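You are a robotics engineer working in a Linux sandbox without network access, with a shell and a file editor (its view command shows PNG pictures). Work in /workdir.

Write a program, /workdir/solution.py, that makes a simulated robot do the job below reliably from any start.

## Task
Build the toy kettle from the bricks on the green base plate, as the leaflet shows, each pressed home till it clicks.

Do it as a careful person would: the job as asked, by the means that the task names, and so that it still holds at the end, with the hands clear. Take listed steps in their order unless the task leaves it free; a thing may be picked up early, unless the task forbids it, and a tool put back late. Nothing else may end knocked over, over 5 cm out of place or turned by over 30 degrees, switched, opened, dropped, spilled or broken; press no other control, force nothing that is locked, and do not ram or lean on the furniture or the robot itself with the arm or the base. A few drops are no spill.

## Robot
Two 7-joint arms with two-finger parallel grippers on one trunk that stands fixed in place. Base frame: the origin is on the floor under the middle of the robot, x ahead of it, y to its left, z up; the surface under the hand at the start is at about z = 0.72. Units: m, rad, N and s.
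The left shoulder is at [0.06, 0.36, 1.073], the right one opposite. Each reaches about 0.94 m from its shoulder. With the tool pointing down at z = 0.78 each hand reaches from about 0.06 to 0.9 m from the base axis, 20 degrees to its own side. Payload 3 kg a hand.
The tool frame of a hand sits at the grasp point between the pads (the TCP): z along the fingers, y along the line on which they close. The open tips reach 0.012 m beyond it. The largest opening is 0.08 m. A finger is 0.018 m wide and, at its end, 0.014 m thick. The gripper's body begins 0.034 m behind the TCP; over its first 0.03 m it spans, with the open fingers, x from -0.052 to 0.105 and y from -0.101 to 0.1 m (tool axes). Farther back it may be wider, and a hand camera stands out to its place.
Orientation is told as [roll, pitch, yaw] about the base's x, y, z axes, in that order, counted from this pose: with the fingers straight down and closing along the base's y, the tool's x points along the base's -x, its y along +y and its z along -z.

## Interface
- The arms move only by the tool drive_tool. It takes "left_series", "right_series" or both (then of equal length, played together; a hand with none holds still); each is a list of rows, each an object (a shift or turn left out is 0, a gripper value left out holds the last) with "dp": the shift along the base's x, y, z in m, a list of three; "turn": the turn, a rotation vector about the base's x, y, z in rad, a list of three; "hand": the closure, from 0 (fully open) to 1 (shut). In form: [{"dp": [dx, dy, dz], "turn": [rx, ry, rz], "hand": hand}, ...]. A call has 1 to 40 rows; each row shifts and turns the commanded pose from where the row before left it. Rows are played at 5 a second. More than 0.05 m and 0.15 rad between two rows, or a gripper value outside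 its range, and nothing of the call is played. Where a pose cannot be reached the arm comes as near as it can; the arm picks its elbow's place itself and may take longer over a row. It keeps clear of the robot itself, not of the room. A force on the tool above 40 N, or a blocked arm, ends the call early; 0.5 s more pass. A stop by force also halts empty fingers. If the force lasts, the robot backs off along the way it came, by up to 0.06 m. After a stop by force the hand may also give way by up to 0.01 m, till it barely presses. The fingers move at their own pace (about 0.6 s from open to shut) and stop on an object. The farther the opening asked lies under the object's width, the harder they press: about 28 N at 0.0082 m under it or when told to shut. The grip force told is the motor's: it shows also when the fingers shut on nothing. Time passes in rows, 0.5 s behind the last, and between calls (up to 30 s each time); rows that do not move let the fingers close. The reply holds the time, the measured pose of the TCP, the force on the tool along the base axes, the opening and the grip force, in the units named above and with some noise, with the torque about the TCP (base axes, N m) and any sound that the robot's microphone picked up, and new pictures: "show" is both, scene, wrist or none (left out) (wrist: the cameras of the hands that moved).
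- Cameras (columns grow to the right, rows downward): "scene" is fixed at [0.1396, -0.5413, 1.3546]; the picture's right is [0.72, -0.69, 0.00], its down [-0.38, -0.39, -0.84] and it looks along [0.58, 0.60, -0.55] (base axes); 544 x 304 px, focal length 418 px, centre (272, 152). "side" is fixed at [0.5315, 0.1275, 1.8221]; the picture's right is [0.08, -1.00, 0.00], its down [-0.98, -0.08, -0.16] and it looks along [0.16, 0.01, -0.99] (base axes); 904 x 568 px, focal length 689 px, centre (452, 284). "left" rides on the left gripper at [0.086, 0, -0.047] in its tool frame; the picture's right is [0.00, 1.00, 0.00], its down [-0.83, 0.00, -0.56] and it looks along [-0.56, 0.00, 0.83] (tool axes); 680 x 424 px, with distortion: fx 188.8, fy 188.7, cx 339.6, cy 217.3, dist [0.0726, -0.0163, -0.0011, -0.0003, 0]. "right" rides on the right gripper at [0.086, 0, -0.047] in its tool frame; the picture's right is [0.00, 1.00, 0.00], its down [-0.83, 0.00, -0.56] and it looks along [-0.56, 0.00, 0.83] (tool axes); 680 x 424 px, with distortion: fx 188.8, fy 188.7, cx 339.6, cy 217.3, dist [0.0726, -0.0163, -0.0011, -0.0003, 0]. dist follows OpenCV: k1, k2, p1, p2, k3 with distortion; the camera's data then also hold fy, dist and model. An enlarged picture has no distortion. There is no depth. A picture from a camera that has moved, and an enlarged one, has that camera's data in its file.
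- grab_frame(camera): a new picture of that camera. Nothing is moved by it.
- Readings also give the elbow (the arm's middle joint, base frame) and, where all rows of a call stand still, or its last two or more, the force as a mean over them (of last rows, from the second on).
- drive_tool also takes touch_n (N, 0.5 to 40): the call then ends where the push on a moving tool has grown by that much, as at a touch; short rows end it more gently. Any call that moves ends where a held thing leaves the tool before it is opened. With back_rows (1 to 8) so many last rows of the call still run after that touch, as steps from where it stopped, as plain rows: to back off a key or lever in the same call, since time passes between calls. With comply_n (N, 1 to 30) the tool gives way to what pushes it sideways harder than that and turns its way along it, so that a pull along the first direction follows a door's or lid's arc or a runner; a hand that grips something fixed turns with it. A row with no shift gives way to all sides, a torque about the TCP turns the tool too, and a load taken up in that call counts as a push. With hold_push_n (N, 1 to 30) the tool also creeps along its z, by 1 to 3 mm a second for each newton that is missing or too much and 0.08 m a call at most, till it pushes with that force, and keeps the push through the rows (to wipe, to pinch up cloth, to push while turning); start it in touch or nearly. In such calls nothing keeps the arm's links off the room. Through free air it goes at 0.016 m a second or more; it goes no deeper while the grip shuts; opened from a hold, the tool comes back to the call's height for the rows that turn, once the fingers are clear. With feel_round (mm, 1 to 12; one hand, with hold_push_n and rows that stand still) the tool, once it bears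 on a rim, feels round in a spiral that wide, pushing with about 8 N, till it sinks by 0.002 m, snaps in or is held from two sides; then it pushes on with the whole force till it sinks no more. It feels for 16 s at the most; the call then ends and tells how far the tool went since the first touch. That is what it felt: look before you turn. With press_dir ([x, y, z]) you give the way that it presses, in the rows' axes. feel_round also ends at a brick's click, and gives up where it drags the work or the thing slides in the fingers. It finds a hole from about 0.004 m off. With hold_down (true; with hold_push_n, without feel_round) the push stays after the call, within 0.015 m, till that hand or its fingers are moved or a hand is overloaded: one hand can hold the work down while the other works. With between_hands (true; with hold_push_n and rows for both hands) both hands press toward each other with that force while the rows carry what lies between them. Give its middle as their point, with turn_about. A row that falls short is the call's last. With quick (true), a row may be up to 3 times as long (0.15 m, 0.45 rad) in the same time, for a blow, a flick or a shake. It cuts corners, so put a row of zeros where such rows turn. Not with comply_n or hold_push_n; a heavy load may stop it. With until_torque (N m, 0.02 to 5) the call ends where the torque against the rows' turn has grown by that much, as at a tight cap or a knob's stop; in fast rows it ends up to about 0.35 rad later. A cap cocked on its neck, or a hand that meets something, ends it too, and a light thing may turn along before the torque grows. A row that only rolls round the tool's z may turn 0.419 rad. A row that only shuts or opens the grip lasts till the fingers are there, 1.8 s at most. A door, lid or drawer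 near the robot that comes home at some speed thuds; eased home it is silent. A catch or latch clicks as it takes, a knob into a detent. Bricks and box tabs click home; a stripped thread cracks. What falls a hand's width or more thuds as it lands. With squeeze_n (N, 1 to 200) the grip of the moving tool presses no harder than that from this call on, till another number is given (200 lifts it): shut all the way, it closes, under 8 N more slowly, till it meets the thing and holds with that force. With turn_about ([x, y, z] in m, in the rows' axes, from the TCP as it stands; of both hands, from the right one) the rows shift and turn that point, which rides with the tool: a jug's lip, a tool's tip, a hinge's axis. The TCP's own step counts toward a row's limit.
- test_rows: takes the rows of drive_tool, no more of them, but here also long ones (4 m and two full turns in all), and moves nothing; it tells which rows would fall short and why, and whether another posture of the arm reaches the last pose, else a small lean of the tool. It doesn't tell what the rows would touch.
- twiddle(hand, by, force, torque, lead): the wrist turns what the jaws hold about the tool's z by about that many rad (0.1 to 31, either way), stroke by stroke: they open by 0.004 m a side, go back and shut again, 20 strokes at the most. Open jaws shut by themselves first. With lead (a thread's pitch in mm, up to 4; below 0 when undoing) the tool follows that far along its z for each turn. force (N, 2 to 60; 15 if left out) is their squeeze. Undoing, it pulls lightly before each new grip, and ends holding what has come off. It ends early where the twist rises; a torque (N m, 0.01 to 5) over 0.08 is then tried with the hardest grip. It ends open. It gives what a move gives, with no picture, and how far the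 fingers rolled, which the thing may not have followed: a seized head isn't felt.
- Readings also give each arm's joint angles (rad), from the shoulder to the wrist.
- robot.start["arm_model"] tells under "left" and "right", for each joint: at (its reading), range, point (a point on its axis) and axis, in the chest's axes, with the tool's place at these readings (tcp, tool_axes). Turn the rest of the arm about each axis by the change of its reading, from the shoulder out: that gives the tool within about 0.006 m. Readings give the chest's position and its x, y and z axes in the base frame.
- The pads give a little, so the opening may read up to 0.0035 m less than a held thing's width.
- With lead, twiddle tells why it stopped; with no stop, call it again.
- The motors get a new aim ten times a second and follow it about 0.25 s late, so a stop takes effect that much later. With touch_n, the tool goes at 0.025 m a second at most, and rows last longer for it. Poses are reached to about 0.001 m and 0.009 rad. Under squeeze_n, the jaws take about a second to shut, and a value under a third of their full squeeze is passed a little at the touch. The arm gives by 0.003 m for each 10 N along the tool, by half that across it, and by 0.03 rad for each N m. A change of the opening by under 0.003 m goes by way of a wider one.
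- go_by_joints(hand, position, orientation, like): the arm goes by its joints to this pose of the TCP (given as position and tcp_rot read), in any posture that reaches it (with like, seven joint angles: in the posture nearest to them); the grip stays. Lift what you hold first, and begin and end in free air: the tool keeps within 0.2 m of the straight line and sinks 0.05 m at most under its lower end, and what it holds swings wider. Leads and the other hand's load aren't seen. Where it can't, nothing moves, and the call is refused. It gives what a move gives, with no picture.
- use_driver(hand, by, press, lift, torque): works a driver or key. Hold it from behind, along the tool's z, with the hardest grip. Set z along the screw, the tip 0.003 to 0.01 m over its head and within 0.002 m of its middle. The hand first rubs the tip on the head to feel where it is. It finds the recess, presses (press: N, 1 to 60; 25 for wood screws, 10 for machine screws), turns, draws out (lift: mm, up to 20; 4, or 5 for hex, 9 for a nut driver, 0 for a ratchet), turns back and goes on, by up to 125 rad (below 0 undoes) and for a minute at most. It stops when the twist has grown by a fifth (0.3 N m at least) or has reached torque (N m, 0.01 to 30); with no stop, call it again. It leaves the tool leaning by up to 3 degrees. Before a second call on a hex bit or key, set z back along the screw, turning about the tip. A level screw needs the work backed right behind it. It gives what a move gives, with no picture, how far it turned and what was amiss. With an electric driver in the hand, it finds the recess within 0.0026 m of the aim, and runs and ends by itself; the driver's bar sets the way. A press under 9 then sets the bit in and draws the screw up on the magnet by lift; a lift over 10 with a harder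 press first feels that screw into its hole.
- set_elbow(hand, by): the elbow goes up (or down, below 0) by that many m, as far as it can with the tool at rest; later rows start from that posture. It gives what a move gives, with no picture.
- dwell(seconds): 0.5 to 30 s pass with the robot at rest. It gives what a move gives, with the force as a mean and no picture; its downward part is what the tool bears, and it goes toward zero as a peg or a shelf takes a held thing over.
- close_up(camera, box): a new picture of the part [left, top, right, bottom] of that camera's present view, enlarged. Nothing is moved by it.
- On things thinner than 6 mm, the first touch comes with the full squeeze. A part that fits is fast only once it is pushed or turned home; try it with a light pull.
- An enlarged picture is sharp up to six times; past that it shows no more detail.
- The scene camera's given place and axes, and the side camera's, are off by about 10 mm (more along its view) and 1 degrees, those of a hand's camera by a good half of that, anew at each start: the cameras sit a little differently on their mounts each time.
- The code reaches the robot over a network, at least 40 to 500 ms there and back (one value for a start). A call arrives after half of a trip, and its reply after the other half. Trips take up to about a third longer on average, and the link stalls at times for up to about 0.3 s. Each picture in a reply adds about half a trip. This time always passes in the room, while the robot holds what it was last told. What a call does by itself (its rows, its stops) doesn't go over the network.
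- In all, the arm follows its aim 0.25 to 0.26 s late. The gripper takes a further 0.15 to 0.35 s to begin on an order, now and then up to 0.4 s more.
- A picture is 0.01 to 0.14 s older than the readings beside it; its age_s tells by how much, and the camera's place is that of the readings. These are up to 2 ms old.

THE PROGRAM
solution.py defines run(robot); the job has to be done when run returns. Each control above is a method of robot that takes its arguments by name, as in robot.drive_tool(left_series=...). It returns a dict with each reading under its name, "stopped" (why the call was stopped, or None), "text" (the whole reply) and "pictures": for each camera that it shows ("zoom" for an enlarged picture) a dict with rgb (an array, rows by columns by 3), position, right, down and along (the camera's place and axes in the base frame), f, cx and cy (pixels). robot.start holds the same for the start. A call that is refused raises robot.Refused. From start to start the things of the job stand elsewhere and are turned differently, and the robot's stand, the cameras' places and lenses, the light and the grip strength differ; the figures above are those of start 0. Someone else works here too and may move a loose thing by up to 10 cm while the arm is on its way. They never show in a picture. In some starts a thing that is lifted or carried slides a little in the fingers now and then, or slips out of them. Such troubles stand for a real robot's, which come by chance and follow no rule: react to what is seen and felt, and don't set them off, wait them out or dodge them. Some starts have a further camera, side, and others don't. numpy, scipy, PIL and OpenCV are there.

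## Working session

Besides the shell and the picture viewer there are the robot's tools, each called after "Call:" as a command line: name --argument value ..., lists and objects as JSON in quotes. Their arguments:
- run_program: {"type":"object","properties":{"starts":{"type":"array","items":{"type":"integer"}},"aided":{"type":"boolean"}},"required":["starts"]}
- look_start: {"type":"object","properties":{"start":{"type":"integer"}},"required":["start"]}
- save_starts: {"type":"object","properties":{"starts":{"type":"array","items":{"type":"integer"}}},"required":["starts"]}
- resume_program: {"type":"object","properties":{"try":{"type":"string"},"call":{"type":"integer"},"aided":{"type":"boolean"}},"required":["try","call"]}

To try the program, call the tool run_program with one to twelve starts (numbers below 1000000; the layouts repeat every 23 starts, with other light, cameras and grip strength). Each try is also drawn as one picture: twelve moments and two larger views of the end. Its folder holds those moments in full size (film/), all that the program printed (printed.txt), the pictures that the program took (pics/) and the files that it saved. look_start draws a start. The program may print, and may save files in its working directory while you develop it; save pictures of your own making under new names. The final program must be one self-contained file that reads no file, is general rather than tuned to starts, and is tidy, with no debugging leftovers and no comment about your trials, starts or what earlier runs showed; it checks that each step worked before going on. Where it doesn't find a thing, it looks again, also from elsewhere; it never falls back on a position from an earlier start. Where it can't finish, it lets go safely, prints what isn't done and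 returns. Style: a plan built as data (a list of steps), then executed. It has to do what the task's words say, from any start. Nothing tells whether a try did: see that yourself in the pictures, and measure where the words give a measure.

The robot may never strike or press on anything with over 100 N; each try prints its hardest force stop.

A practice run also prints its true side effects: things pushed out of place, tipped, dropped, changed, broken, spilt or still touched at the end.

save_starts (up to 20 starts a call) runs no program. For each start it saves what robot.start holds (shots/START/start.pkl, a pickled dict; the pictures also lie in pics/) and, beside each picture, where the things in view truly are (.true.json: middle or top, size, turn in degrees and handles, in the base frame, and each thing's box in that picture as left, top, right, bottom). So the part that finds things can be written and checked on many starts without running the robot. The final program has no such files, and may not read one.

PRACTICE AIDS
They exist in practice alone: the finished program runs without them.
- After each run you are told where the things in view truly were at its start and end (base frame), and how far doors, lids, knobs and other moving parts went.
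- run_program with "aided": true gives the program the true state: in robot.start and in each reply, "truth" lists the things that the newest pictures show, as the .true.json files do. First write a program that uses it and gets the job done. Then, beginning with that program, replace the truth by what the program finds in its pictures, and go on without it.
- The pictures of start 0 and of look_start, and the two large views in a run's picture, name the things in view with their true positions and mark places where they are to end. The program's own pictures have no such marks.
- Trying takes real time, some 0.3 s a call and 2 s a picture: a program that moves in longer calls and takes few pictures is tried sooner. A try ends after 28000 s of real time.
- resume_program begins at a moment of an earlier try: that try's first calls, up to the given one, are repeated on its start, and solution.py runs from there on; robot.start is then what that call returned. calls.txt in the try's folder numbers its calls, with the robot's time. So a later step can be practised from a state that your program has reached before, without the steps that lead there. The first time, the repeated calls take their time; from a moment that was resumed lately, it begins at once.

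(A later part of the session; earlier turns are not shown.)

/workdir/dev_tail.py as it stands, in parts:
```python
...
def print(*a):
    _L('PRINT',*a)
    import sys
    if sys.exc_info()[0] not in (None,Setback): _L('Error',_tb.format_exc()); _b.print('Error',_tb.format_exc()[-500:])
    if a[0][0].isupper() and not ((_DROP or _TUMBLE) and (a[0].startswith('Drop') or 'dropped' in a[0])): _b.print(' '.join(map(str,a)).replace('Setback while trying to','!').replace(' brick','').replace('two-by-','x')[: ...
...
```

View /workdir/runs/038_start145/film.png

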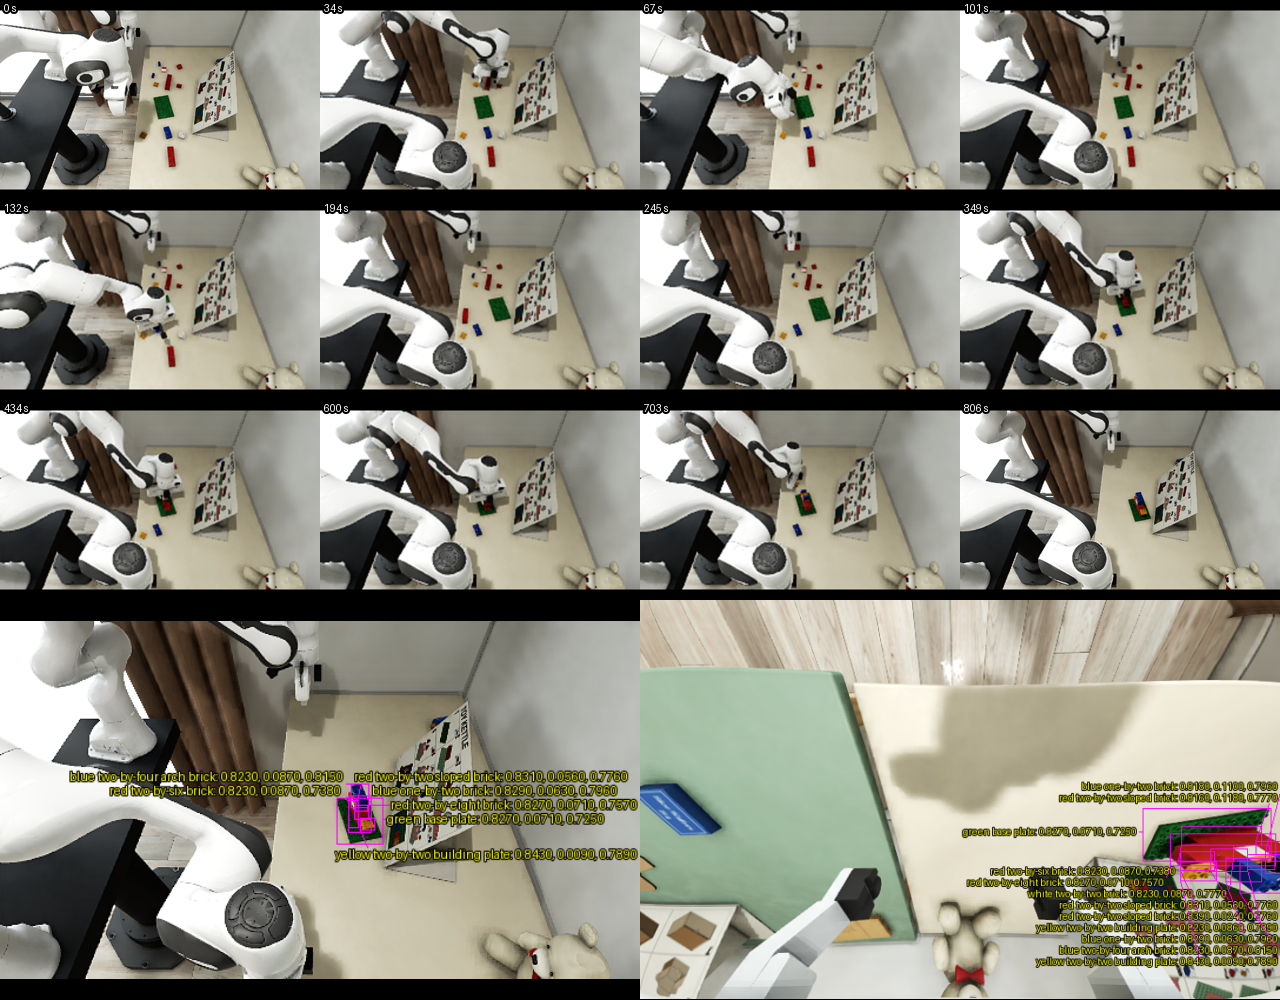

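Call:
run_program --starts '[147,148,149,150,151,152,153,154,155,156,157,158]'

```text
start 147: the program ran to its end; ended at 775 s after 465 calls; force stops 1, the hardest at 40 N; side effects: none; picture: runs/039_start147/film.png
truly, at the start (base frame, m): green base plate middle [0.752, 0.068, 0.725], turned -70.0 degrees; red two-by-six brick middle [0.772, -0.282, 0.732], turned -85.0 degrees; red two-by-eight brick middle [0.757, 0.321, 0.732], turned -79.0 degrees; white two-by-two brick middle [0.785, -0.064, 0.732], turned 107.0 degrees; red two-by-two sloped brick middle [0.838, 0.483, 0.732], turned -87.0 degrees; red two-by-two sloped brick middle [0.769, 0.208, 0.732], turned 113.0 degrees; red two-by-two sloped brick middle [0.824, 0.356, 0.732], turned -116.0 degrees; yellow two-by-two building plate middle [0.706, -0.135, 0.725], turned -114.0 degrees; blue one-by-two brick middle [0.638, 0.276, 0.732], turned 110.0 degrees; blue one-by-two brick middle [0.669, 0.41, 0.732], turned 108.0 degrees; blue two-by-four arch brick middle [0.771, -0.137, 0.732], turned -81.0 degrees; yellow two-by-two building plate middle [0.692, 0.248, 0.725], turned 93.0 degrees
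truly, at the end (base frame, m): green base plate middle [0.751, 0.068, 0.725], turned -71.0 degrees; red two-by-six brick middle [0.746, 0.083, 0.738], turned -71.0 degrees; red two-by-eight brick middle [0.751, 0.068, 0.757], turned -71.0 degrees; white two-by-two brick middle [0.746, 0.083, 0.776], turned -161.0 degrees; red two-by-two sloped brick middle [0.767, 0.022, 0.776], turned 109.0 degrees; red two-by-two sloped brick middle [0.735, 0.113, 0.776], turned 109.0 degrees; red two-by-two sloped brick middle [0.757, 0.053, 0.777], turned -71.0 degrees; yellow two-by-two building plate middle [0.746, 0.083, 0.789], turned -71.0 degrees; blue one-by-two brick middle [0.754, 0.06, 0.796], turned 19.0 degrees; blue one-by-two brick middle [0.738, 0.106, 0.796], turned 19.0 degrees; blue two-by-four arch brick middle [0.746, 0.083, 0.815], turned -71.0 degrees; yellow two-by-two building plate middle [0.772, 0.007, 0.789], turned 110.0 degrees
! bring the parts and the plate within reach: the part slipped out of the fingers
! bring the parts and the plate within reach: the blue arch is not where it was
The kettle is built.

start 148: the program ran to its end; ended at 605 s after 385 calls; force stops 1, the hardest at 40 N; side effects: none; picture: runs/039_start148/film.png
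truly, at the start (base frame, m): green base plate middle [0.798, 0.08, 0.725], turned -59.0 degrees; red two-by-six brick middle [0.68, -0.256, 0.732], turned -63.0 degrees; red two-by-eight brick middle [0.757, 0.267, 0.732], turned -82.0 degrees; white two-by-two brick middle [0.782, -0.112, 0.732], turned 78.0 degrees; red two-by-two sloped brick middle [0.859, 0.461, 0.732], turned -85.0 degrees; red two-by-two sloped brick middle [0.845, 0.27, 0.732], turned 75.0 degrees; red two-by-two sloped brick middle [0.748, 0.411, 0.732], turned -98.0 degrees; yellow two-by-two building plate middle [0.731, -0.051, 0.725], turned -110.0 degrees; blue one-by-two brick middle [0.675, 0.387, 0.732], turned 59.0 degrees; blue one-by-two brick middle [0.763, 0.501, 0.732], turned 100.0 degrees; blue two-by-four arch brick middle [0.64, -0.036, 0.732], turned -107.0 degrees; yellow two-by-two building plate middle [0.674, 0.218, 0.725], turned 116.0 degrees
truly, at the end (base frame, m): green base plate middle [0.799, 0.08, 0.725], turned -59.0 degrees; red two-by-six brick middle [0.791, 0.094, 0.738], turned -59.0 degrees; red two-by-eight brick middle [0.799, 0.08, 0.757], turned -59.0 degrees; white two-by-two brick middle [0.791, 0.094, 0.776], turned 121.0 degrees; red two-by-two sloped brick middle [0.807, 0.066, 0.777], turned -59.0 degrees; red two-by-two sloped brick middle [0.774, 0.121, 0.776], turned 121.0 degrees; red two-by-two sloped brick middle [0.824, 0.039, 0.776], turned 121.0 degrees; yellow two-by-two building plate middle [0.832, 0.025, 0.789], turned 121.0 degrees; blue one-by-two brick middle [0.779, 0.114, 0.796], turned 31.0 degrees; blue one-by-two brick middle [0.803, 0.073, 0.796], turned 31.0 degrees; blue two-by-four arch brick middle [0.791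, 0.094, 0.815], turned -59.0 degrees; yellow two-by-two building plate middle [0.791, 0.094, 0.789], turned 121.0 degrees
! bring the parts and the plate within reach: the white xtwo is not where it was
The kettle is built.

start 149: the program ran to its end; ended at 765 s after 378 calls; force stops 2, the hardest at 40 N; side effects: none; picture: runs/039_start149/film.png
truly, at the start (base frame, m): green base plate middle [0.782, 0.086, 0.725], turned -70.0 degrees; red two-by-six brick middle [0.802, -0.246, 0.732], turned -91.0 degrees; red two-by-eight brick middle [0.735, 0.398, 0.732], turned -91.0 degrees; white two-by-two brick middle [0.848, -0.103, 0.732], turned 96.0 degrees; red two-by-two sloped brick middle [0.925, 0.392, 0.732], turned -59.0 degrees; red two-by-two sloped brick middle [0.801, 0.245, 0.732], turned 103.0 degrees; red two-by-two sloped brick middle [0.81, 0.404, 0.732], turned -112.0 degrees; yellow two-by-two building plate middle [0.696, -0.141, 0.725], turned -81.0 degrees; blue one-by-two brick middle [0.676, 0.348, 0.732], turned 120.0 degrees; blue one-by-two brick middle [0.657, 0.441, 0.732], turned 122.0 degrees; blue two-by-four arch brick middle [0.757, -0.09, 0.732], turned -105.0 degrees; yellow two-by-two building plate middle [0.727, 0.284, 0.725], turned 126.0 degrees
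truly, at the end (base frame, m): green base plate middle [0.782, 0.086, 0.725], turned -71.0 degrees; red two-by-six brick middle [0.777, 0.101, 0.738], turned -71.0 degrees; red two-by-eight brick middle [0.782, 0.086, 0.757], turned -71.0 degrees; white two-by-two brick middle [0.777, 0.101, 0.777], turned -161.0 degrees; red two-by-two sloped brick middle [0.787, 0.071, 0.776], turned -71.0 degrees; red two-by-two sloped brick middle [0.767, 0.132, 0.777], turned 109.0 degrees; red two-by-two sloped brick middle [0.798, 0.041, 0.777], turned 109.0 degrees; yellow two-by-two building plate middle [0.803, 0.026, 0.789], turned -71.0 degrees; blue one-by-two brick middle [0.785, 0.079, 0.796], turned 19.0 degrees; blue one-by-two brick middle [0.77, 0.124, 0.796], turned 19.0 degrees; blue two-by-four arch brick middle [0.777, 0.101, 0.815], turned 108.0 degrees; yellow two-by-two building plate middle [0.777, 0.101, 0.789], turned 109.0 degrees
! bring the parts and the plate within reach: the part slipped out of the fingers
The kettle is built.

start 150: the program ran to its end; ended at 801 s after 429 calls; force stops 1, the hardest at 40 N; side effects: none; picture: runs/039_start150/film.png
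truly, at the start (base frame, m): green base plate middle [0.819, 0.113, 0.725], turned -85.0 degrees; red two-by-six brick middle [0.668, -0.258, 0.732], turned -81.0 degrees; red two-by-eight brick middle [0.885, 0.329, 0.732], turned -95.0 degrees; white two-by-two brick middle [0.794, -0.031, 0.732], turned 68.0 degrees; red two-by-two sloped brick middle [0.772, 0.435, 0.732], turned -96.0 degrees; red two-by-two sloped brick middle [0.725, 0.217, 0.732], turned 53.0 degrees; red two-by-two sloped brick middle [0.783, 0.355, 0.732], turned -99.0 degrees; yellow two-by-two building plate middle [0.718, -0.151, 0.725], turned -94.0 degrees; blue one-by-two brick middle [0.686, 0.373, 0.732], turned 56.0 degrees; blue one-by-two brick middle [0.644, 0.364, 0.732], turned 77.0 degrees; blue two-by-four arch brick middle [0.718, 0.006, 0.732], turned -99.0 degrees; yellow two-by-two building plate middle [0.641, 0.183, 0.725], turned 118.0 degrees
truly, at the end (base frame, m): green base plate middle [0.818, 0.112, 0.725], turned -83.0 degrees; red two-by-six brick middle [0.816, 0.128, 0.738], turned -83.0 degrees; red two-by-eight brick middle [0.818, 0.112, 0.757], turned -83.0 degrees; white two-by-two brick middle [0.816, 0.127, 0.777], turned 97.0 degrees; red two-by-two sloped brick middle [0.824, 0.064, 0.776], turned 97.0 degrees; red two-by-two sloped brick middle [0.812, 0.159, 0.777], turned 97.0 degrees; red two-by-two sloped brick middle [0.82, 0.096, 0.777], turned -83.0 degrees; yellow two-by-two building plate middle [0.826, 0.048, 0.789], turned -83.0 degrees; blue one-by-two brick middle [0.813, 0.151, 0.796], turned 7.0 degrees; blue one-by-two brick middle [0.819, 0.104, 0.796], turned 7.0 degrees; blue two-by-four arch brick middle [0.816, 0.127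, 0.815], turned -83.0 degrees; yellow two-by-two building plate middle [0.816, 0.127, 0.79], turned 97.0 degrees
The kettle is built.

start 151: the program ran to its end; ended at 544 s after 332 calls; force stops 1, the hardest at 40 N; side effects: none; picture: runs/039_start151/film.png
truly, at the start (base frame, m): green base plate middle [0.76, 0.098, 0.725], turned -108.0 degrees; red two-by-six brick middle [0.847, -0.264, 0.732], turned -95.0 degrees; red two-by-eight brick middle [0.751, 0.424, 0.732], turned -69.0 degrees; white two-by-two brick middle [0.853, -0.042, 0.732], turned 60.0 degrees; red two-by-two sloped brick middle [0.893, 0.35, 0.732], turned -52.0 degrees; red two-by-two sloped brick middle [0.756, 0.223, 0.732], turned 77.0 degrees; red two-by-two sloped brick middle [0.811, 0.268, 0.732], turned -73.0 degrees; yellow two-by-two building plate middle [0.639, -0.121, 0.725], turned -109.0 degrees; blue one-by-two brick middle [0.614, 0.363, 0.732], turned 92.0 degrees; blue one-by-two brick middle [0.641, 0.413, 0.732], turned 114.0 degrees; blue two-by-four arch brick middle [0.752, -0.104, 0.732], turned -99.0 degrees; yellow two-by-two building plate middle [0.715, 0.309, 0.725], turned 110.0 degrees
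truly, at the end (base frame, m): green base plate middle [0.752, 0.104, 0.725], turned -108.0 degrees; red two-by-six brick middle [0.757, 0.119, 0.738], turned -108.0 degrees; red two-by-eight brick middle [0.752, 0.104, 0.757], turned -108.0 degrees; white two-by-two brick middle [0.757, 0.119, 0.776], turned -18.0 degrees; red two-by-two sloped brick middle [0.747, 0.088, 0.777], turned -108.0 degrees; red two-by-two sloped brick middle [0.766, 0.149, 0.776], turned 72.0 degrees; red two-by-two sloped brick middle [0.737, 0.058, 0.777], turned 72.0 degrees; yellow two-by-two building plate middle [0.732, 0.043, 0.789], turned -108.0 degrees; blue one-by-two brick middle [0.764, 0.142, 0.796], turned -18.0 degrees; blue one-by-two brick middle [0.749, 0.096, 0.796], turned -18.0 degrees; blue two-by-four arch brick middle [0.756, 0.119, 0.815], turned -108.0 degrees; yellow two-by-two building plate middle [0.757, 0.119, 0.789], turned 72.0 degrees
The kettle is built.

start 152: the program ran to its end; ended at 746 s after 395 calls; force stops 2, the hardest at 40 N; side effects: none; picture: runs/039_start152/film.png
truly, at the start (base frame, m): green base plate middle [0.756, 0.113, 0.725], turned -96.0 degrees; red two-by-six brick middle [0.73, -0.283, 0.732], turned -91.0 degrees; red two-by-eight brick middle [0.765, 0.415, 0.732], turned -96.0 degrees; white two-by-two brick middle [0.799, -0.119, 0.732], turned 69.0 degrees; red two-by-two sloped brick middle [0.88, 0.409, 0.732], turned -100.0 degrees; red two-by-two sloped brick middle [0.763, 0.229, 0.732], turned 94.0 degrees; red two-by-two sloped brick middle [0.83, 0.295, 0.732], turned -125.0 degrees; yellow two-by-two building plate middle [0.648, -0.097, 0.725], turned -100.0 degrees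; blue one-by-two brick middle [0.662, 0.342, 0.732], turned 72.0 degrees; blue one-by-two brick middle [0.616, 0.36, 0.732], turned 114.0 degrees; blue two-by-four arch brick middle [0.752, -0.046, 0.732], turned -85.0 degrees; yellow two-by-two building plate middle [0.626, 0.194, 0.725], turned 63.0 degrees
truly, at the end (base frame, m): green base plate middle [0.754, 0.125, 0.725], turned -96.0 degrees; red two-by-six brick middle [0.756, 0.14, 0.738], turned -96.0 degrees; red two-by-eight brick middle [0.754, 0.125, 0.757], turned -96.0 degrees; white two-by-two brick middle [0.756, 0.14, 0.776], turned -6.0 degrees; red two-by-two sloped brick middle [0.752, 0.109, 0.776], turned -96.0 degrees; red two-by-two sloped brick middle [0.759, 0.172, 0.777], turned 84.0 degrees; red two-by-two sloped brick middle [0.749, 0.077, 0.777], turned 84.0 degrees; yellow two-by-two building plate middle [0.756, 0.14, 0.789], turned -96.0 degrees; blue one-by-two brick middle [0.758, 0.164, 0.796], turned -6.0 degrees; blue one-by-two brick middle [0.753, 0.117, 0.796], turned -6.0 degrees; blue two-by-four arch brick middle [0.756, 0.14, 0.815], turned 84.0 degrees; yellow two-by-two building plate middle [0.747, 0.061, 0.789], turned -6.0 degrees
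! set the yellow xtwo plate at column 4: the yellow xtwo plate is not where it was
The kettle is built.

start 153: the program ran to its end; ended at 734 s after 383 calls; force stops 0; side effects: none; picture: runs/039_start153/film.png
truly, at the start (base frame, m): green base plate middle [0.78, 0.089, 0.725], turned -88.0 degrees; red two-by-six brick middle [0.773, -0.243, 0.732], turned -82.0 degrees; red two-by-eight brick middle [0.768, 0.368, 0.732], turned -87.0 degrees; white two-by-two brick middle [0.864, -0.034, 0.732], turned 81.0 degrees; red two-by-two sloped brick middle [0.849, 0.436, 0.732], turned -87.0 degrees; red two-by-two sloped brick middle [0.913, 0.279, 0.732], turned 115.0 degrees; red two-by-two sloped brick middle [0.794, 0.269, 0.732], turned -73.0 degrees; yellow two-by-two building plate middle [0.63, 0.008, 0.725], turned -106.0 degrees; blue one-by-two brick middle [0.642, 0.366, 0.732], turned 105.0 degrees; blue one-by-two brick middle [0.67, 0.421, 0.732], turned 96.0 degrees; blue two-by-four arch brick middle [0.751, -0.119, 0.732], turned -77.0 degrees; yellow two-by-two building plate middle [0.665, 0.295, 0.725], turned 83.0 degrees
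truly, at the end (base frame, m): green base plate middle [0.78, 0.088, 0.725], turned -89.0 degrees; red two-by-six brick middle [0.78, 0.104, 0.738], turned -89.0 degrees; red two-by-eight brick middle [0.78, 0.088, 0.757], turned -89.0 degrees; white two-by-two brick middle [0.78, 0.104, 0.776], turned 1.0 degrees; red two-by-two sloped brick middle [0.782, 0.04, 0.776], turned 91.0 degrees; red two-by-two sloped brick middle [0.779, 0.136, 0.776], turned 91.0 degrees; red two-by-two sloped brick middle [0.781, 0.072, 0.777], turned -89.0 degrees; yellow two-by-two building plate middle [0.78, 0.104, 0.789], turned -89.0 degrees; blue one-by-two brick middle [0.781, 0.08, 0.796], turned 1.0 degrees; blue one-by-two brick middle [0.779, 0.128, 0.796], turned 1.0 degrees; blue two-by-four arch brick middle [0.78, 0.104, 0.815], turned -89.0 degrees; yellow two-by-two building plate middle [0.782, 0.024, 0.789], turned 2.0 degrees
! set the blue one-by-two at column 3: the part slipped out of the fingers
The kettle is built.

start 154: the program ran to its end; ended at 674 s after 369 calls; force stops 1, the hardest at 40 N; side effects: none; picture: runs/039_start154/film.png
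truly, at the start (base frame, m): green base plate middle [0.769, 0.077, 0.725], turned -104.0 degrees; red two-by-six brick middle [0.739, -0.258, 0.732], turned -101.0 degrees; red two-by-eight brick middle [0.733, 0.406, 0.732], turned -97.0 degrees; white two-by-two brick middle [0.838, -0.125, 0.732], turned 106.0 degrees; red two-by-two sloped brick middle [0.879, 0.426, 0.732], turned -114.0 degrees; red two-by-two sloped brick middle [0.807, 0.213, 0.732], turned 100.0 degrees; red two-by-two sloped brick middle [0.796, 0.336, 0.732], turned -122.0 degrees; yellow two-by-two building plate middle [0.64, -0.035, 0.725], turned -85.0 degrees; blue one-by-two brick middle [0.745, 0.292, 0.732], turned 102.0 degrees; blue one-by-two brick middle [0.663, 0.47, 0.732], turned 91.0 degrees; blue two-by-four arch brick middle [0.768, -0.087, 0.732], turned -92.0 degrees; yellow two-by-two building plate middle [0.634, 0.182, 0.725], turned 67.0 degrees
truly, at the end (base frame, m): green base plate middle [0.771, 0.09, 0.725], turned -105.0 degrees; red two-by-six brick middle [0.775, 0.105, 0.738], turned -105.0 degrees; red two-by-eight brick middle [0.771, 0.09, 0.757], turned -105.0 degrees; white two-by-two brick middle [0.775, 0.105, 0.777], turned -15.0 degrees; red two-by-two sloped brick middle [0.767, 0.074, 0.777], turned -105.0 degrees; red two-by-two sloped brick middle [0.784, 0.136, 0.777], turned 75.0 degrees; red two-by-two sloped brick middle [0.758, 0.044, 0.777], turned 75.0 degrees; yellow two-by-two building plate middle [0.775, 0.105, 0.789], turned -105.0 degrees; blue one-by-two brick middle [0.769, 0.082, 0.796], turned -15.0 degrees; blue one-by-two brick middle [0.781, 0.128, 0.796], turned -16.0 degrees; blue two-by-four arch brick middle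 [0.775, 0.105, 0.815], turned 75.0 degrees; yellow two-by-two building plate middle [0.754, 0.028, 0.789], turned -15.0 degrees
The kettle is built.

start 155: the program ran to its end; ended at 842 s after 431 calls; force stops 0; side effects: none; picture: runs/039_start155/film.png
truly, at the start (base frame, m): green base plate middle [0.77, 0.098, 0.725], turned -74.0 degrees; red two-by-six brick middle [0.741, -0.255, 0.732], turned -88.0 degrees; red two-by-eight brick middle [0.75, 0.427, 0.732], turned -66.0 degrees; white two-by-two brick middle [0.817, -0.145, 0.732], turned 73.0 degrees; red two-by-two sloped brick middle [0.885, 0.398, 0.732], turned -115.0 degrees; red two-by-two sloped brick middle [0.835, 0.222, 0.732], turned 97.0 degrees; red two-by-two sloped brick middle [0.837, 0.299, 0.732], turned -81.0 degrees; yellow two-by-two building plate middle [0.696, -0.041, 0.725], turned -91.0 degrees; blue one-by-two brick middle [0.745, 0.261, 0.732], turned 93.0 degrees; blue one-by-two brick middle [0.632, 0.339, 0.732], turned 74.0 degrees; blue two-by-four arch brick middle [0.752, -0.132, 0.732], turned -96.0 degrees; yellow two-by-two building plate middle [0.758, 0.315, 0.725], turned 71.0 degrees
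truly, at the end (base frame, m): green base plate middle [0.771, 0.098, 0.725], turned -74.0 degrees; red two-by-six brick middle [0.767, 0.114, 0.738], turned -74.0 degrees; red two-by-eight brick middle [0.771, 0.098, 0.757], turned -74.0 degrees; white two-by-two brick middle [0.767, 0.114, 0.777], turned 106.0 degrees; red two-by-two sloped brick middle [0.784, 0.052, 0.776], turned 106.0 degrees; red two-by-two sloped brick middle [0.758, 0.144, 0.777], turned 106.0 degrees; red two-by-two sloped brick middle [0.776, 0.083, 0.777], turned -74.0 degrees; yellow two-by-two building plate middle [0.767, 0.114, 0.789], turned -74.0 degrees; blue one-by-two brick middle [0.773, 0.091, 0.796], turned 16.0 degrees; blue one-by-two brick middle [0.76, 0.137, 0.796], turned 16.0 degrees; blue two-by-four arch brick middle [0.767, 0.114, 0.815], turned -74.0 degrees; yellow two-by-two building plate middle [0.789, 0.037, 0.789], turned 16.0 degrees
! bring the parts and the plate within reach: the part slipped out of the fingers
! bring the parts and the plate within reach: the part slipped out of the fingers
The kettle is built.

start 156: the program ran to its end; ended at 649 s after 346 calls; force stops 1, the hardest at 40 N; side effects: none; picture: runs/039_start156/film.png
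truly, at the start (base frame, m): green base plate middle [0.746, 0.114, 0.725], turned -92.0 degrees; red two-by-six brick middle [0.787, -0.251, 0.732], turned -57.0 degrees; red two-by-eight brick middle [0.768, 0.336, 0.732], turned -88.0 degrees; white two-by-two brick middle [0.786, -0.054, 0.732], turned 101.0 degrees; red two-by-two sloped brick middle [0.921, 0.403, 0.732], turned -77.0 degrees; red two-by-two sloped brick middle [0.867, 0.252, 0.732], turned 118.0 degrees; red two-by-two sloped brick middle [0.838, 0.319, 0.732], turned -72.0 degrees; yellow two-by-two building plate middle [0.743, -0.136, 0.725], turned -71.0 degrees; blue one-by-two brick middle [0.673, 0.371, 0.732], turned 103.0 degrees; blue one-by-two brick middle [0.702, 0.444, 0.732], turned 128.0 degrees; blue two-by-four arch brick middle [0.63, -0.087, 0.732], turned -72.0 degrees; yellow two-by-two building plate middle [0.654, 0.312, 0.725], turned 109.0 degrees
truly, at the end (base frame, m): green base plate middle [0.748, 0.125, 0.725], turned -93.0 degrees; red two-by-six brick middle [0.749, 0.14, 0.738], turned -93.0 degrees; red two-by-eight brick middle [0.748, 0.125, 0.757], turned -93.0 degrees; white two-by-two brick middle [0.749, 0.141, 0.776], turned 87.0 degrees; red two-by-two sloped brick middle [0.745, 0.077, 0.776], turned 87.0 degrees; red two-by-two sloped brick middle [0.751, 0.172, 0.777], turned 87.0 degrees; red two-by-two sloped brick middle [0.747, 0.109, 0.777], turned -93.0 degrees; yellow two-by-two building plate middle [0.749, 0.141, 0.789], turned -93.0 degrees; blue one-by-two brick middle [0.75, 0.164, 0.796], turned -3.0 degrees; blue one-by-two brick middle [0.747, 0.117, 0.796], turned -3.0 degrees; blue two-by-four arch brick middle [0.749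, 0.141, 0.815], turned -93.0 degrees; yellow two-by-two building plate middle [0.744, 0.061, 0.789], turned 87.0 degrees
The kettle is built.

start 157: the program ran to its end; ended at 617 s after 363 calls; force stops 1, the hardest at 40 N; side effects: none; picture: runs/039_start157/film.png
truly, at the start (base frame, m): green base plate middle [0.777, 0.09, 0.725], turned -60.0 degrees; red two-by-six brick middle [0.759, -0.288, 0.732], turned -71.0 degrees; red two-by-eight brick middle [0.753, 0.306, 0.732], turned -87.0 degrees; white two-by-two brick middle [0.864, -0.116, 0.732], turned 86.0 degrees; red two-by-two sloped brick middle [0.938, 0.415, 0.732], turned -89.0 degrees; red two-by-two sloped brick middle [0.816, 0.229, 0.732], turned 89.0 degrees; red two-by-two sloped brick middle [0.82, 0.359, 0.732], turned -70.0 degrees; yellow two-by-two building plate middle [0.692, -0.038, 0.725], turned -75.0 degrees; blue one-by-two brick middle [0.698, 0.343, 0.732], turned 80.0 degrees; blue one-by-two brick middle [0.634, 0.351, 0.732], turned 68.0 degrees; blue two-by-four arch brick middle [0.768, -0.091, 0.732], turned -103.0 degrees; yellow two-by-two building plate middle [0.623, 0.282, 0.725], turned 89.0 degrees
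truly, at the end (base frame, m): green base plate middle [0.779, 0.089, 0.725], turned -61.0 degrees; red two-by-six brick middle [0.771, 0.103, 0.738], turned -61.0 degrees; red two-by-eight brick middle [0.779, 0.089, 0.757], turned -61.0 degrees; white two-by-two brick middle [0.771, 0.103, 0.777], turned 29.0 degrees; red two-by-two sloped brick middle [0.803, 0.047, 0.776], turned 119.0 degrees; red two-by-two sloped brick middle [0.755, 0.131, 0.777], turned 119.0 degrees; red two-by-two sloped brick middle [0.787, 0.075, 0.777], turned -61.0 degrees; yellow two-by-two building plate middle [0.771, 0.103, 0.789], turned -61.0 degrees; blue one-by-two brick middle [0.783, 0.082, 0.796], turned 30.0 degrees; blue one-by-two brick middle [0.759, 0.124, 0.796], turned 29.0 degrees; blue two-by-four arch brick middle [0.771, 0.103, 0.815], turned -61.0 degrees; yellow two-by-two building plate middle [0.81, 0.033, 0.789], turned 119.0 degrees
The kettle is built.

start 158: the program ran to its end; ended at 689 s after 393 calls; force stops 1, the hardest at 40 N; side effects: none; picture: runs/039_start158/film.png
truly, at the start (base frame, m): green base plate middle [0.769, 0.037, 0.725], turned -100.0 degrees; red two-by-six brick middle [0.811, -0.263, 0.732], turned -80.0 degrees; red two-by-eight brick middle [0.758, 0.354, 0.732], turned -74.0 degrees; white two-by-two brick middle [0.791, -0.113, 0.732], turned 109.0 degrees; red two-by-two sloped brick middle [0.935, 0.303, 0.732], turned -107.0 degrees; red two-by-two sloped brick middle [0.753, 0.229, 0.732], turned 62.0 degrees; red two-by-two sloped brick middle [0.879, 0.308, 0.732], turned -61.0 degrees; yellow two-by-two building plate middle [0.686, -0.15, 0.725], turned -85.0 degrees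; blue one-by-two brick middle [0.693, 0.371, 0.732], turned 116.0 degrees; blue one-by-two brick middle [0.704, 0.457, 0.732], turned 98.0 degrees; blue two-by-four arch brick middle [0.634, -0.048, 0.732], turned -78.0 degrees; yellow two-by-two building plate middle [0.669, 0.224, 0.725], turned 73.0 degrees
truly, at the end (base frame, m): green base plate middle [0.768, 0.038, 0.725], turned -98.0 degrees; red two-by-six brick middle [0.77, 0.053, 0.738], turned -98.0 degrees; red two-by-eight brick middle [0.768, 0.038, 0.757], turned -98.0 degrees; white two-by-two brick middle [0.77, 0.054, 0.776], turned 82.0 degrees; red two-by-two sloped brick middle [0.761, -0.01, 0.776], turned 82.0 degrees; red two-by-two sloped brick middle [0.775, 0.085, 0.777], turned 82.0 degrees; red two-by-two sloped brick middle [0.765, 0.022, 0.776], turned -98.0 degrees; yellow two-by-two building plate middle [0.77, 0.053, 0.79], turned -98.0 degrees; blue one-by-two brick middle [0.767, 0.03, 0.796], turned -8.0 degrees; blue one-by-two brick middle [0.773, 0.077, 0.796], turned -8.0 degrees; blue two-by-four arch brick middle [0.77, 0.053, 0.815], turned -98.0 degrees; yellow two-by-two building plate middle [0.759, -0.026, 0.789], turned -8.0 degrees
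The kettle is built.
```

```bash
cd /workdir && cat src/a_head.py src/b_shapes.py
```

```text
"""Build the toy kettle of the leaflet on the green base plate.

The hand cameras find the parts by fitting their known shapes to the pictures. Parts
that the building hand cannot take as they lie are first laid within its reach. Each
part is then set on its studs, felt into them and pressed until it clicks.
"""
from collections import Counter
from contextlib import suppress
from dataclasses import dataclass, field, replace
from functools import cache, reduce
from itertools import islice, product

import cv2
import numpy as np
from scipy.ndimage import gaussian_filter1d
from scipy.optimize import least_squares
from scipy.spatial import ConvexHull, cKDTree
from scipy.spatial.transform import Rotation

# ---------------------------------------------------------------------------- geometry

UP = np.array([0.0, 0.0, 1.0])


def rot(vector):
    return Rotation.from_rotvec(vector).as_matrix()


def rotvec(matrix):
    return Rotation.from_matrix(matrix).as_rotvec()


def rot_z(angle):
    c, s = np.cos(angle), np.sin(angle)
    return np.array([[c, -s, 0.0], [s, c, 0.0], [0.0, 0.0, 1.0]])


def frame(position=(0, 0, 0), axes=None):
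    pose = np.eye(4)
    pose[:3, 3] = position
    if axes is not None:
        pose[:3, :3] = axes
    return pose


def inverse(pose):
    return frame(-pose[:3, :3].T @ pose[:3, 3], pose[:3, :3].T)


def apply(pose, points):
    return np.asarray(points) @ pose[:3, :3].T + pose[:3, 3]


def shifted(pose, shift):
    return frame(pose[:3, 3] + shift, pose[:3, :3])


def difference(pose, other):
    """The shift and the turn that lead from the other pose to this one."""
    return np.r_[pose[:3, 3] - other[:3, 3], rotvec(pose[:3, :3] @ other[:3, :3].T)]


def heading(pose):
    return np.arctan2(pose[1, 0], pose[0, 0])


def angle_between(pose, other):
    return np.linalg.norm(difference(pose, other)[3:])


def levelled(pose, height):
    return frame([*pose[:2, 3], height], rot_z(heading(pose)))


def wrap(angle):
    return (angle + np.pi) % (2 * np.pi) - np.pi


def unit(vector):
    return vector / np.maximum(np.linalg.norm(vector, axis=-1, keepdims=True), 1e-12)


def ramp(value, low, high):
    return np.clip((value - low) / (high - low), 0.0, 1.0)


# ---------------------------------------------------------------------------- the parts

PITCH = 0.016
BRICK_HEIGHT = 0.0192
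PLATE_HEIGHT = 0.0064
STUD_HEIGHT = 0.0042
STUD_RADIUS = 0.00467
HOLE_RADIUS = 0.00293
SIDE_PLAY = 0.0002
TOE_HEIGHT = 0.0067
ARCH_HEIGHT = 0.013

BODY, RIM, HOLE = range(3)
UPRIGHT, ON_LEFT, ON_RIGHT, ON_FRONT, ON_BACK, ON_STUDS, ON_SLOPE = range(7)
LIES = [(0, 0, 0), (-90, 0, 0), (90, 0, 0), (0, 90, 0), (0, -90, 0), (180, 0, 0), (0, 139, 0)]


class Shape:
    """A prism with studs. Its origin is the middle of its underside, x is its length."""

    def __init__(self, name, colour, length, width, height, sloped=False, arched=False):
        self.name, self.colour, self.height, self.sloped = name, colour, height, sloped
        self.half = a, b = length * PITCH / 2 - SIDE_PLAY, width * PITCH / 2 - SIDE_PLAY
        self.symmetry = 1 if sloped else 4 if length == width else 2
        columns = (np.arange(length) - (length - 1) / 2) * PITCH
        rows = (np.arange(width) - (width - 1) / 2) * PITCH
        self.studs = np.array(list(product(columns[:1] if sloped else columns, rows)))
        top = [(a, TOE_HEIGHT), (0, height)] if sloped else [(a, height)]
        profile = np.array([(x, 0, z) for x, z in [(-a, 0), (a, 0), *top, (-a, height)]])
        following = np.roll(profile, -1, axis=0)
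        across = np.array([0.0, 1.0, 0.0])
        outward = unit(np.cross(across, following - profile))
        self.normals = np.vstack([outward, across, -across])
        self.offsets = np.r_[np.sum(outward * profile, axis=1), b, b]
        self.corners = np.vstack([profile + b * across, profile - b * across])
        self.box = np.array([[-a, -b, 0], [a, b, height + STUD_HEIGHT]])

        samples = []
        for i, (start, end) in enumerate(zip(profile, following)):
            lines = [(start - b * across, start + b * across, outward[i - 1])]
            lines += [(start + s * b * across, end + s * b * across, s * across) for s in (1, -1)]
            for p, q, other in lines:
                count = max(2, round(np.linalg.norm(q - p) / 0.002))
                for point in p + np.outer((np.arange(count) + 0.5) / count, q - p):
                    if not (arched and abs(point[0]) < PITCH and point[2] < ARCH_HEIGHT):
                        samples.append((point, unit(q - p), outward[i], other, BODY))
        angles = (np.arange(14) + 0.5) * 2 * np.pi / 14
        spokes = np.c_[np.cos(angles), np.sin(angles), 0 * angles]
        self.tops = np.c_[self.studs, np.full(len(self.studs), height + STUD_HEIGHT)]
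        for top, spoke in product(self.tops, spokes):
            samples.append((top + STUD_RADIUS * spoke, np.cross(UP, spoke), UP, spoke, RIM))
            samples.append((top + HOLE_RADIUS * spoke, np.cross(UP, spoke), UP, spoke, HOLE))
        self.points, self.tangents, self.faces, self.flanks, self.types = map(np.array, zip(*samples))
        self.hull = np.vstack([self.corners, self.points[self.types == RIM]])
        self.extremes = np.vstack([self.corners, self.hull[ConvexHull(self.hull).vertices][::2]])
        self.skin = np.vstack([self.corners, self.points[self.types == BODY][::2], self.points[self.types == RIM][::3]])
        self.long = length > 4
        self.lies = rot(np.radians(LIES if sloped else LIES[:ON_SLOPE]))

    def lying(self, face):
        """Its pose as it lies on one of its faces over the origin, and the room that it then takes."""
        turned = self.hull @ self.lies[face].T
        low, size = turned.min(axis=0), np.ptp(turned, axis=0)
        return frame(-low - size * [0.5, 0.5, 0], self.lies[face]), size

    def hides(self, points, eye):
        """Which of the points (in this shape's frame) it hides from the eye."""
        rays = eye - points
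        slack = self.offsets - 0.0003 - points @ self.normals.T
        rate = rays @ self.normals.T
        cross = slack / np.where(np.abs(rate) < 1e-12, 1e-12, rate)
        enter = np.where(rate < -1e-12, cross, 0.0).max(axis=1)
        leave = np.where(rate >= -1e-12, cross, 1.0).min(axis=1)
        hidden = np.maximum(enter, 0.0) < leave
        top = self.height + STUD_HEIGHT - 0.0003
        low = np.flatnonzero(~hidden & (points[:, 2] < top) & (rays[:, 2] > 1e-6))
        start, ray = points[low], rays[low]
        first = np.maximum(0.0, (self.height - start[:, 2]) / ray[:, 2])[:, None]
        last = ((top - start[:, 2]) / ray[:, 2])[:, None]
        to_stud = self.studs[None] - start[:, None, :2]
        flat = ray[:, None, :2]
        along = np.clip(np.sum(to_stud * flat, axis=2) / (np.sum(flat ** 2, axis=2) + 1e-12), first, last)
        hidden[low] = (np.linalg.norm(to_stud - along[..., None] * flat, axis=2) < STUD_RADIUS).any(axis=1)
        return hidden


BASE = Shape("green base plate", "green", 10, 6, PLATE_HEIGHT)
RED_SIX = Shape("red two-by-six brick", "red", 6, 2, BRICK_HEIGHT)
RED_EIGHT = Shape("red two-by-eight brick", "red", 8, 2, BRICK_HEIGHT)
WHITE = Shape("white two-by-two brick", "white", 2, 2, BRICK_HEIGHT)
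SLOPE = Shape("red sloped brick", "red", 2, 2, BRICK_HEIGHT, sloped=True)
YELLOW = Shape("yellow two-by-two plate", "yellow", 2, 2, PLATE_HEIGHT)
POST = Shape("blue one-by-two brick", "blue", 1, 2, BRICK_HEIGHT)
ARCH = Shape("blue arch brick", "blue", 4, 2, BRICK_HEIGHT, arched=True)
LOOSE_SHAPES = (RED_SIX, RED_EIGHT, WHITE, SLOPE, YELLOW, POST, ARCH)


@dataclass(eq=False)
class Part:
    shape: Shape
    pose: np.ndarray
    quality: float = 0.0        # the share of its edges that a fit found
    evidence: float = 0.0       # the edge samples found, less those missed
    stray: bool = False         # it does not simply stand on the table

    @property
    def centre(self):
        return apply(self.pose, self.shape.box.mean(axis=0))

    @property
    def hull(self):
        return apply(self.pose, self.shape.hull)

    @property
    def skin(self):
        return apply(self.pose, self.shape.skin)

    @property
    def face(self):
        """The face on which it most nearly lies."""
        return int(np.argmax(self.shape.lies[:, 2] @ self.pose[2, :3]))

    @property
    def top_side(self):
        return self.pose[:3, :3] @ self.shape.lies[self.face, 2]

    def overlaps(self, other):
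        """Whether the middle of either lies within the other."""
        return any(np.all(np.abs(apply(inverse(a.pose), b.centre) - a.shape.box.mean(axis=0))
                          < np.ptp(a.shape.box, axis=0) / 2 + 0.004) for a, b in ((self, other), (other, self)))

    def enters(self, other, depth):
        """Whether it reaches that deep into the other's body."""
        points = apply(inverse(other.pose) @ self.pose, self.shape.points)
        return np.all(points @ other.shape.normals.T < other.shape.offsets - depth, axis=1).any()

    def turned_like(self, axes):
        """The same part, described by that of its symmetric poses that is nearest to these axes."""
        turns = (rot_z(2 * np.pi * turn / self.shape.symmetry) for turn in range(self.shape.symmetry))
        turn = max(turns, key=lambda turn: np.sum(self.pose[:3, :3] @ turn * axes))
        return replace(self, pose=self.pose @ frame(axes=turn))


@dataclass(frozen=True)
class Brick:
    """A part's place in the model. Columns count along the base plate towards the spout."""
    shape: Shape
    column: int
    layer: int
    turned: bool = False
    tips: float = 0.003     # how far the fingertips stay over its underside
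    grip: float = 0.0       # where along its length it is pressed

    def on(self, plate):
        x = self.column * PITCH + self.shape.half[0] - BASE.half[0]
        z = PLATE_HEIGHT + self.layer * BRICK_HEIGHT
        return Part(self.shape, plate @ frame([x, 0, z], rot_z(np.pi * self.turned)))


KETTLE = [
    Brick(RED_SIX, column=1, layer=0, tips=0.007),
    Brick(RED_EIGHT, column=1, layer=1, grip=-PITCH),
    Brick(WHITE, column=3, layer=2),
    Brick(SLOPE, column=1, layer=2, turned=True),
    Brick(SLOPE, column=5, layer=2),
    Brick(YELLOW, column=3, layer=3, tips=0.0013),
    Brick(SLOPE, column=7, layer=2, turned=True),
    Brick(POST, column=2, layer=3, tips=0.008),
    Brick(POST, column=5, layer=3, tips=0.008),
    Brick(YELLOW, column=8, layer=3, tips=0.0013, grip=-0.007),
    Brick(ARCH, column=2, layer=4),
]


def model(plate, bricks):
    return [Part(BASE, plate), *(brick.on(plate) for brick in bricks)]
```

```bash
cd /workdir && ls tmp/*leaf* 2>/dev/null; ls runs/039_start158/pics | grep zoom.png | head -14 | tr '\n' ' '; grep -n "locate_leaflet" -A14 runs/039_start158/log.txt | grep -E "look|locate"; for r in 038 039; do for d in runs/${r}_*; do grep -o "el[0-9.]*/" $d/log.txt | tr -d 'el/' | sort -n | tail -1; done; done | tr '\n' ' '; grep -l -E "Error|blocked|met something" runs/03[89]_*/log.txt
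```

```text
003_zoom.png 010_zoom.png 013_zoom.png 017_zoom.png 020_zoom.png 024_zoom.png 032_zoom.png 035_zoom.png 039_zoom.png 042_zoom.png 048_zoom.png 053_zoom.png 055_zoom.png 056_zoom.png 43:  50.9 #32 locate_leaflet
45-  58.3 #34  look right v9 f314
51-  65.5 #39  look left v10 f312
56-  70.8 #43  look left v11 f279
0.35 0.35 0.37 0.35 0.36 0.35 0.37 0.37 0.37 0.38 0.40 0.40 0.38 0.36 0.35 0.35 0.36 0.36 0.35 0.36 0.35 0.37 0.38 0.35 
```

```bash
cd /workdir && python - <<'E'
import cv2,numpy as np
ims=[cv2.imread(f'runs/039_start158/pics/{n}_zoom.png') for n in ('042','048')]
print([i.shape for i in ims])
cv2.imwrite('tmp/leaf_check.png',np.vstack([cv2.resize(i,None,fx=1.6,fy=1.6,interpolation=cv2.INTER_CUBIC) for i in ims]))
E
ls tmp/*.png | head -60 | tr '\n' ' '; ls -d runs/00[1-3]* | head
```

```text
[(423, 680, 3), (423, 680, 3)]
tmp/g.png tmp/g1.png tmp/g2.png tmp/l1.png tmp/l2.png tmp/leaf_check.png tmp/scene0.png tmp/scene1.png tmp/side0.png tmp/side1.png runs/003_start2
```

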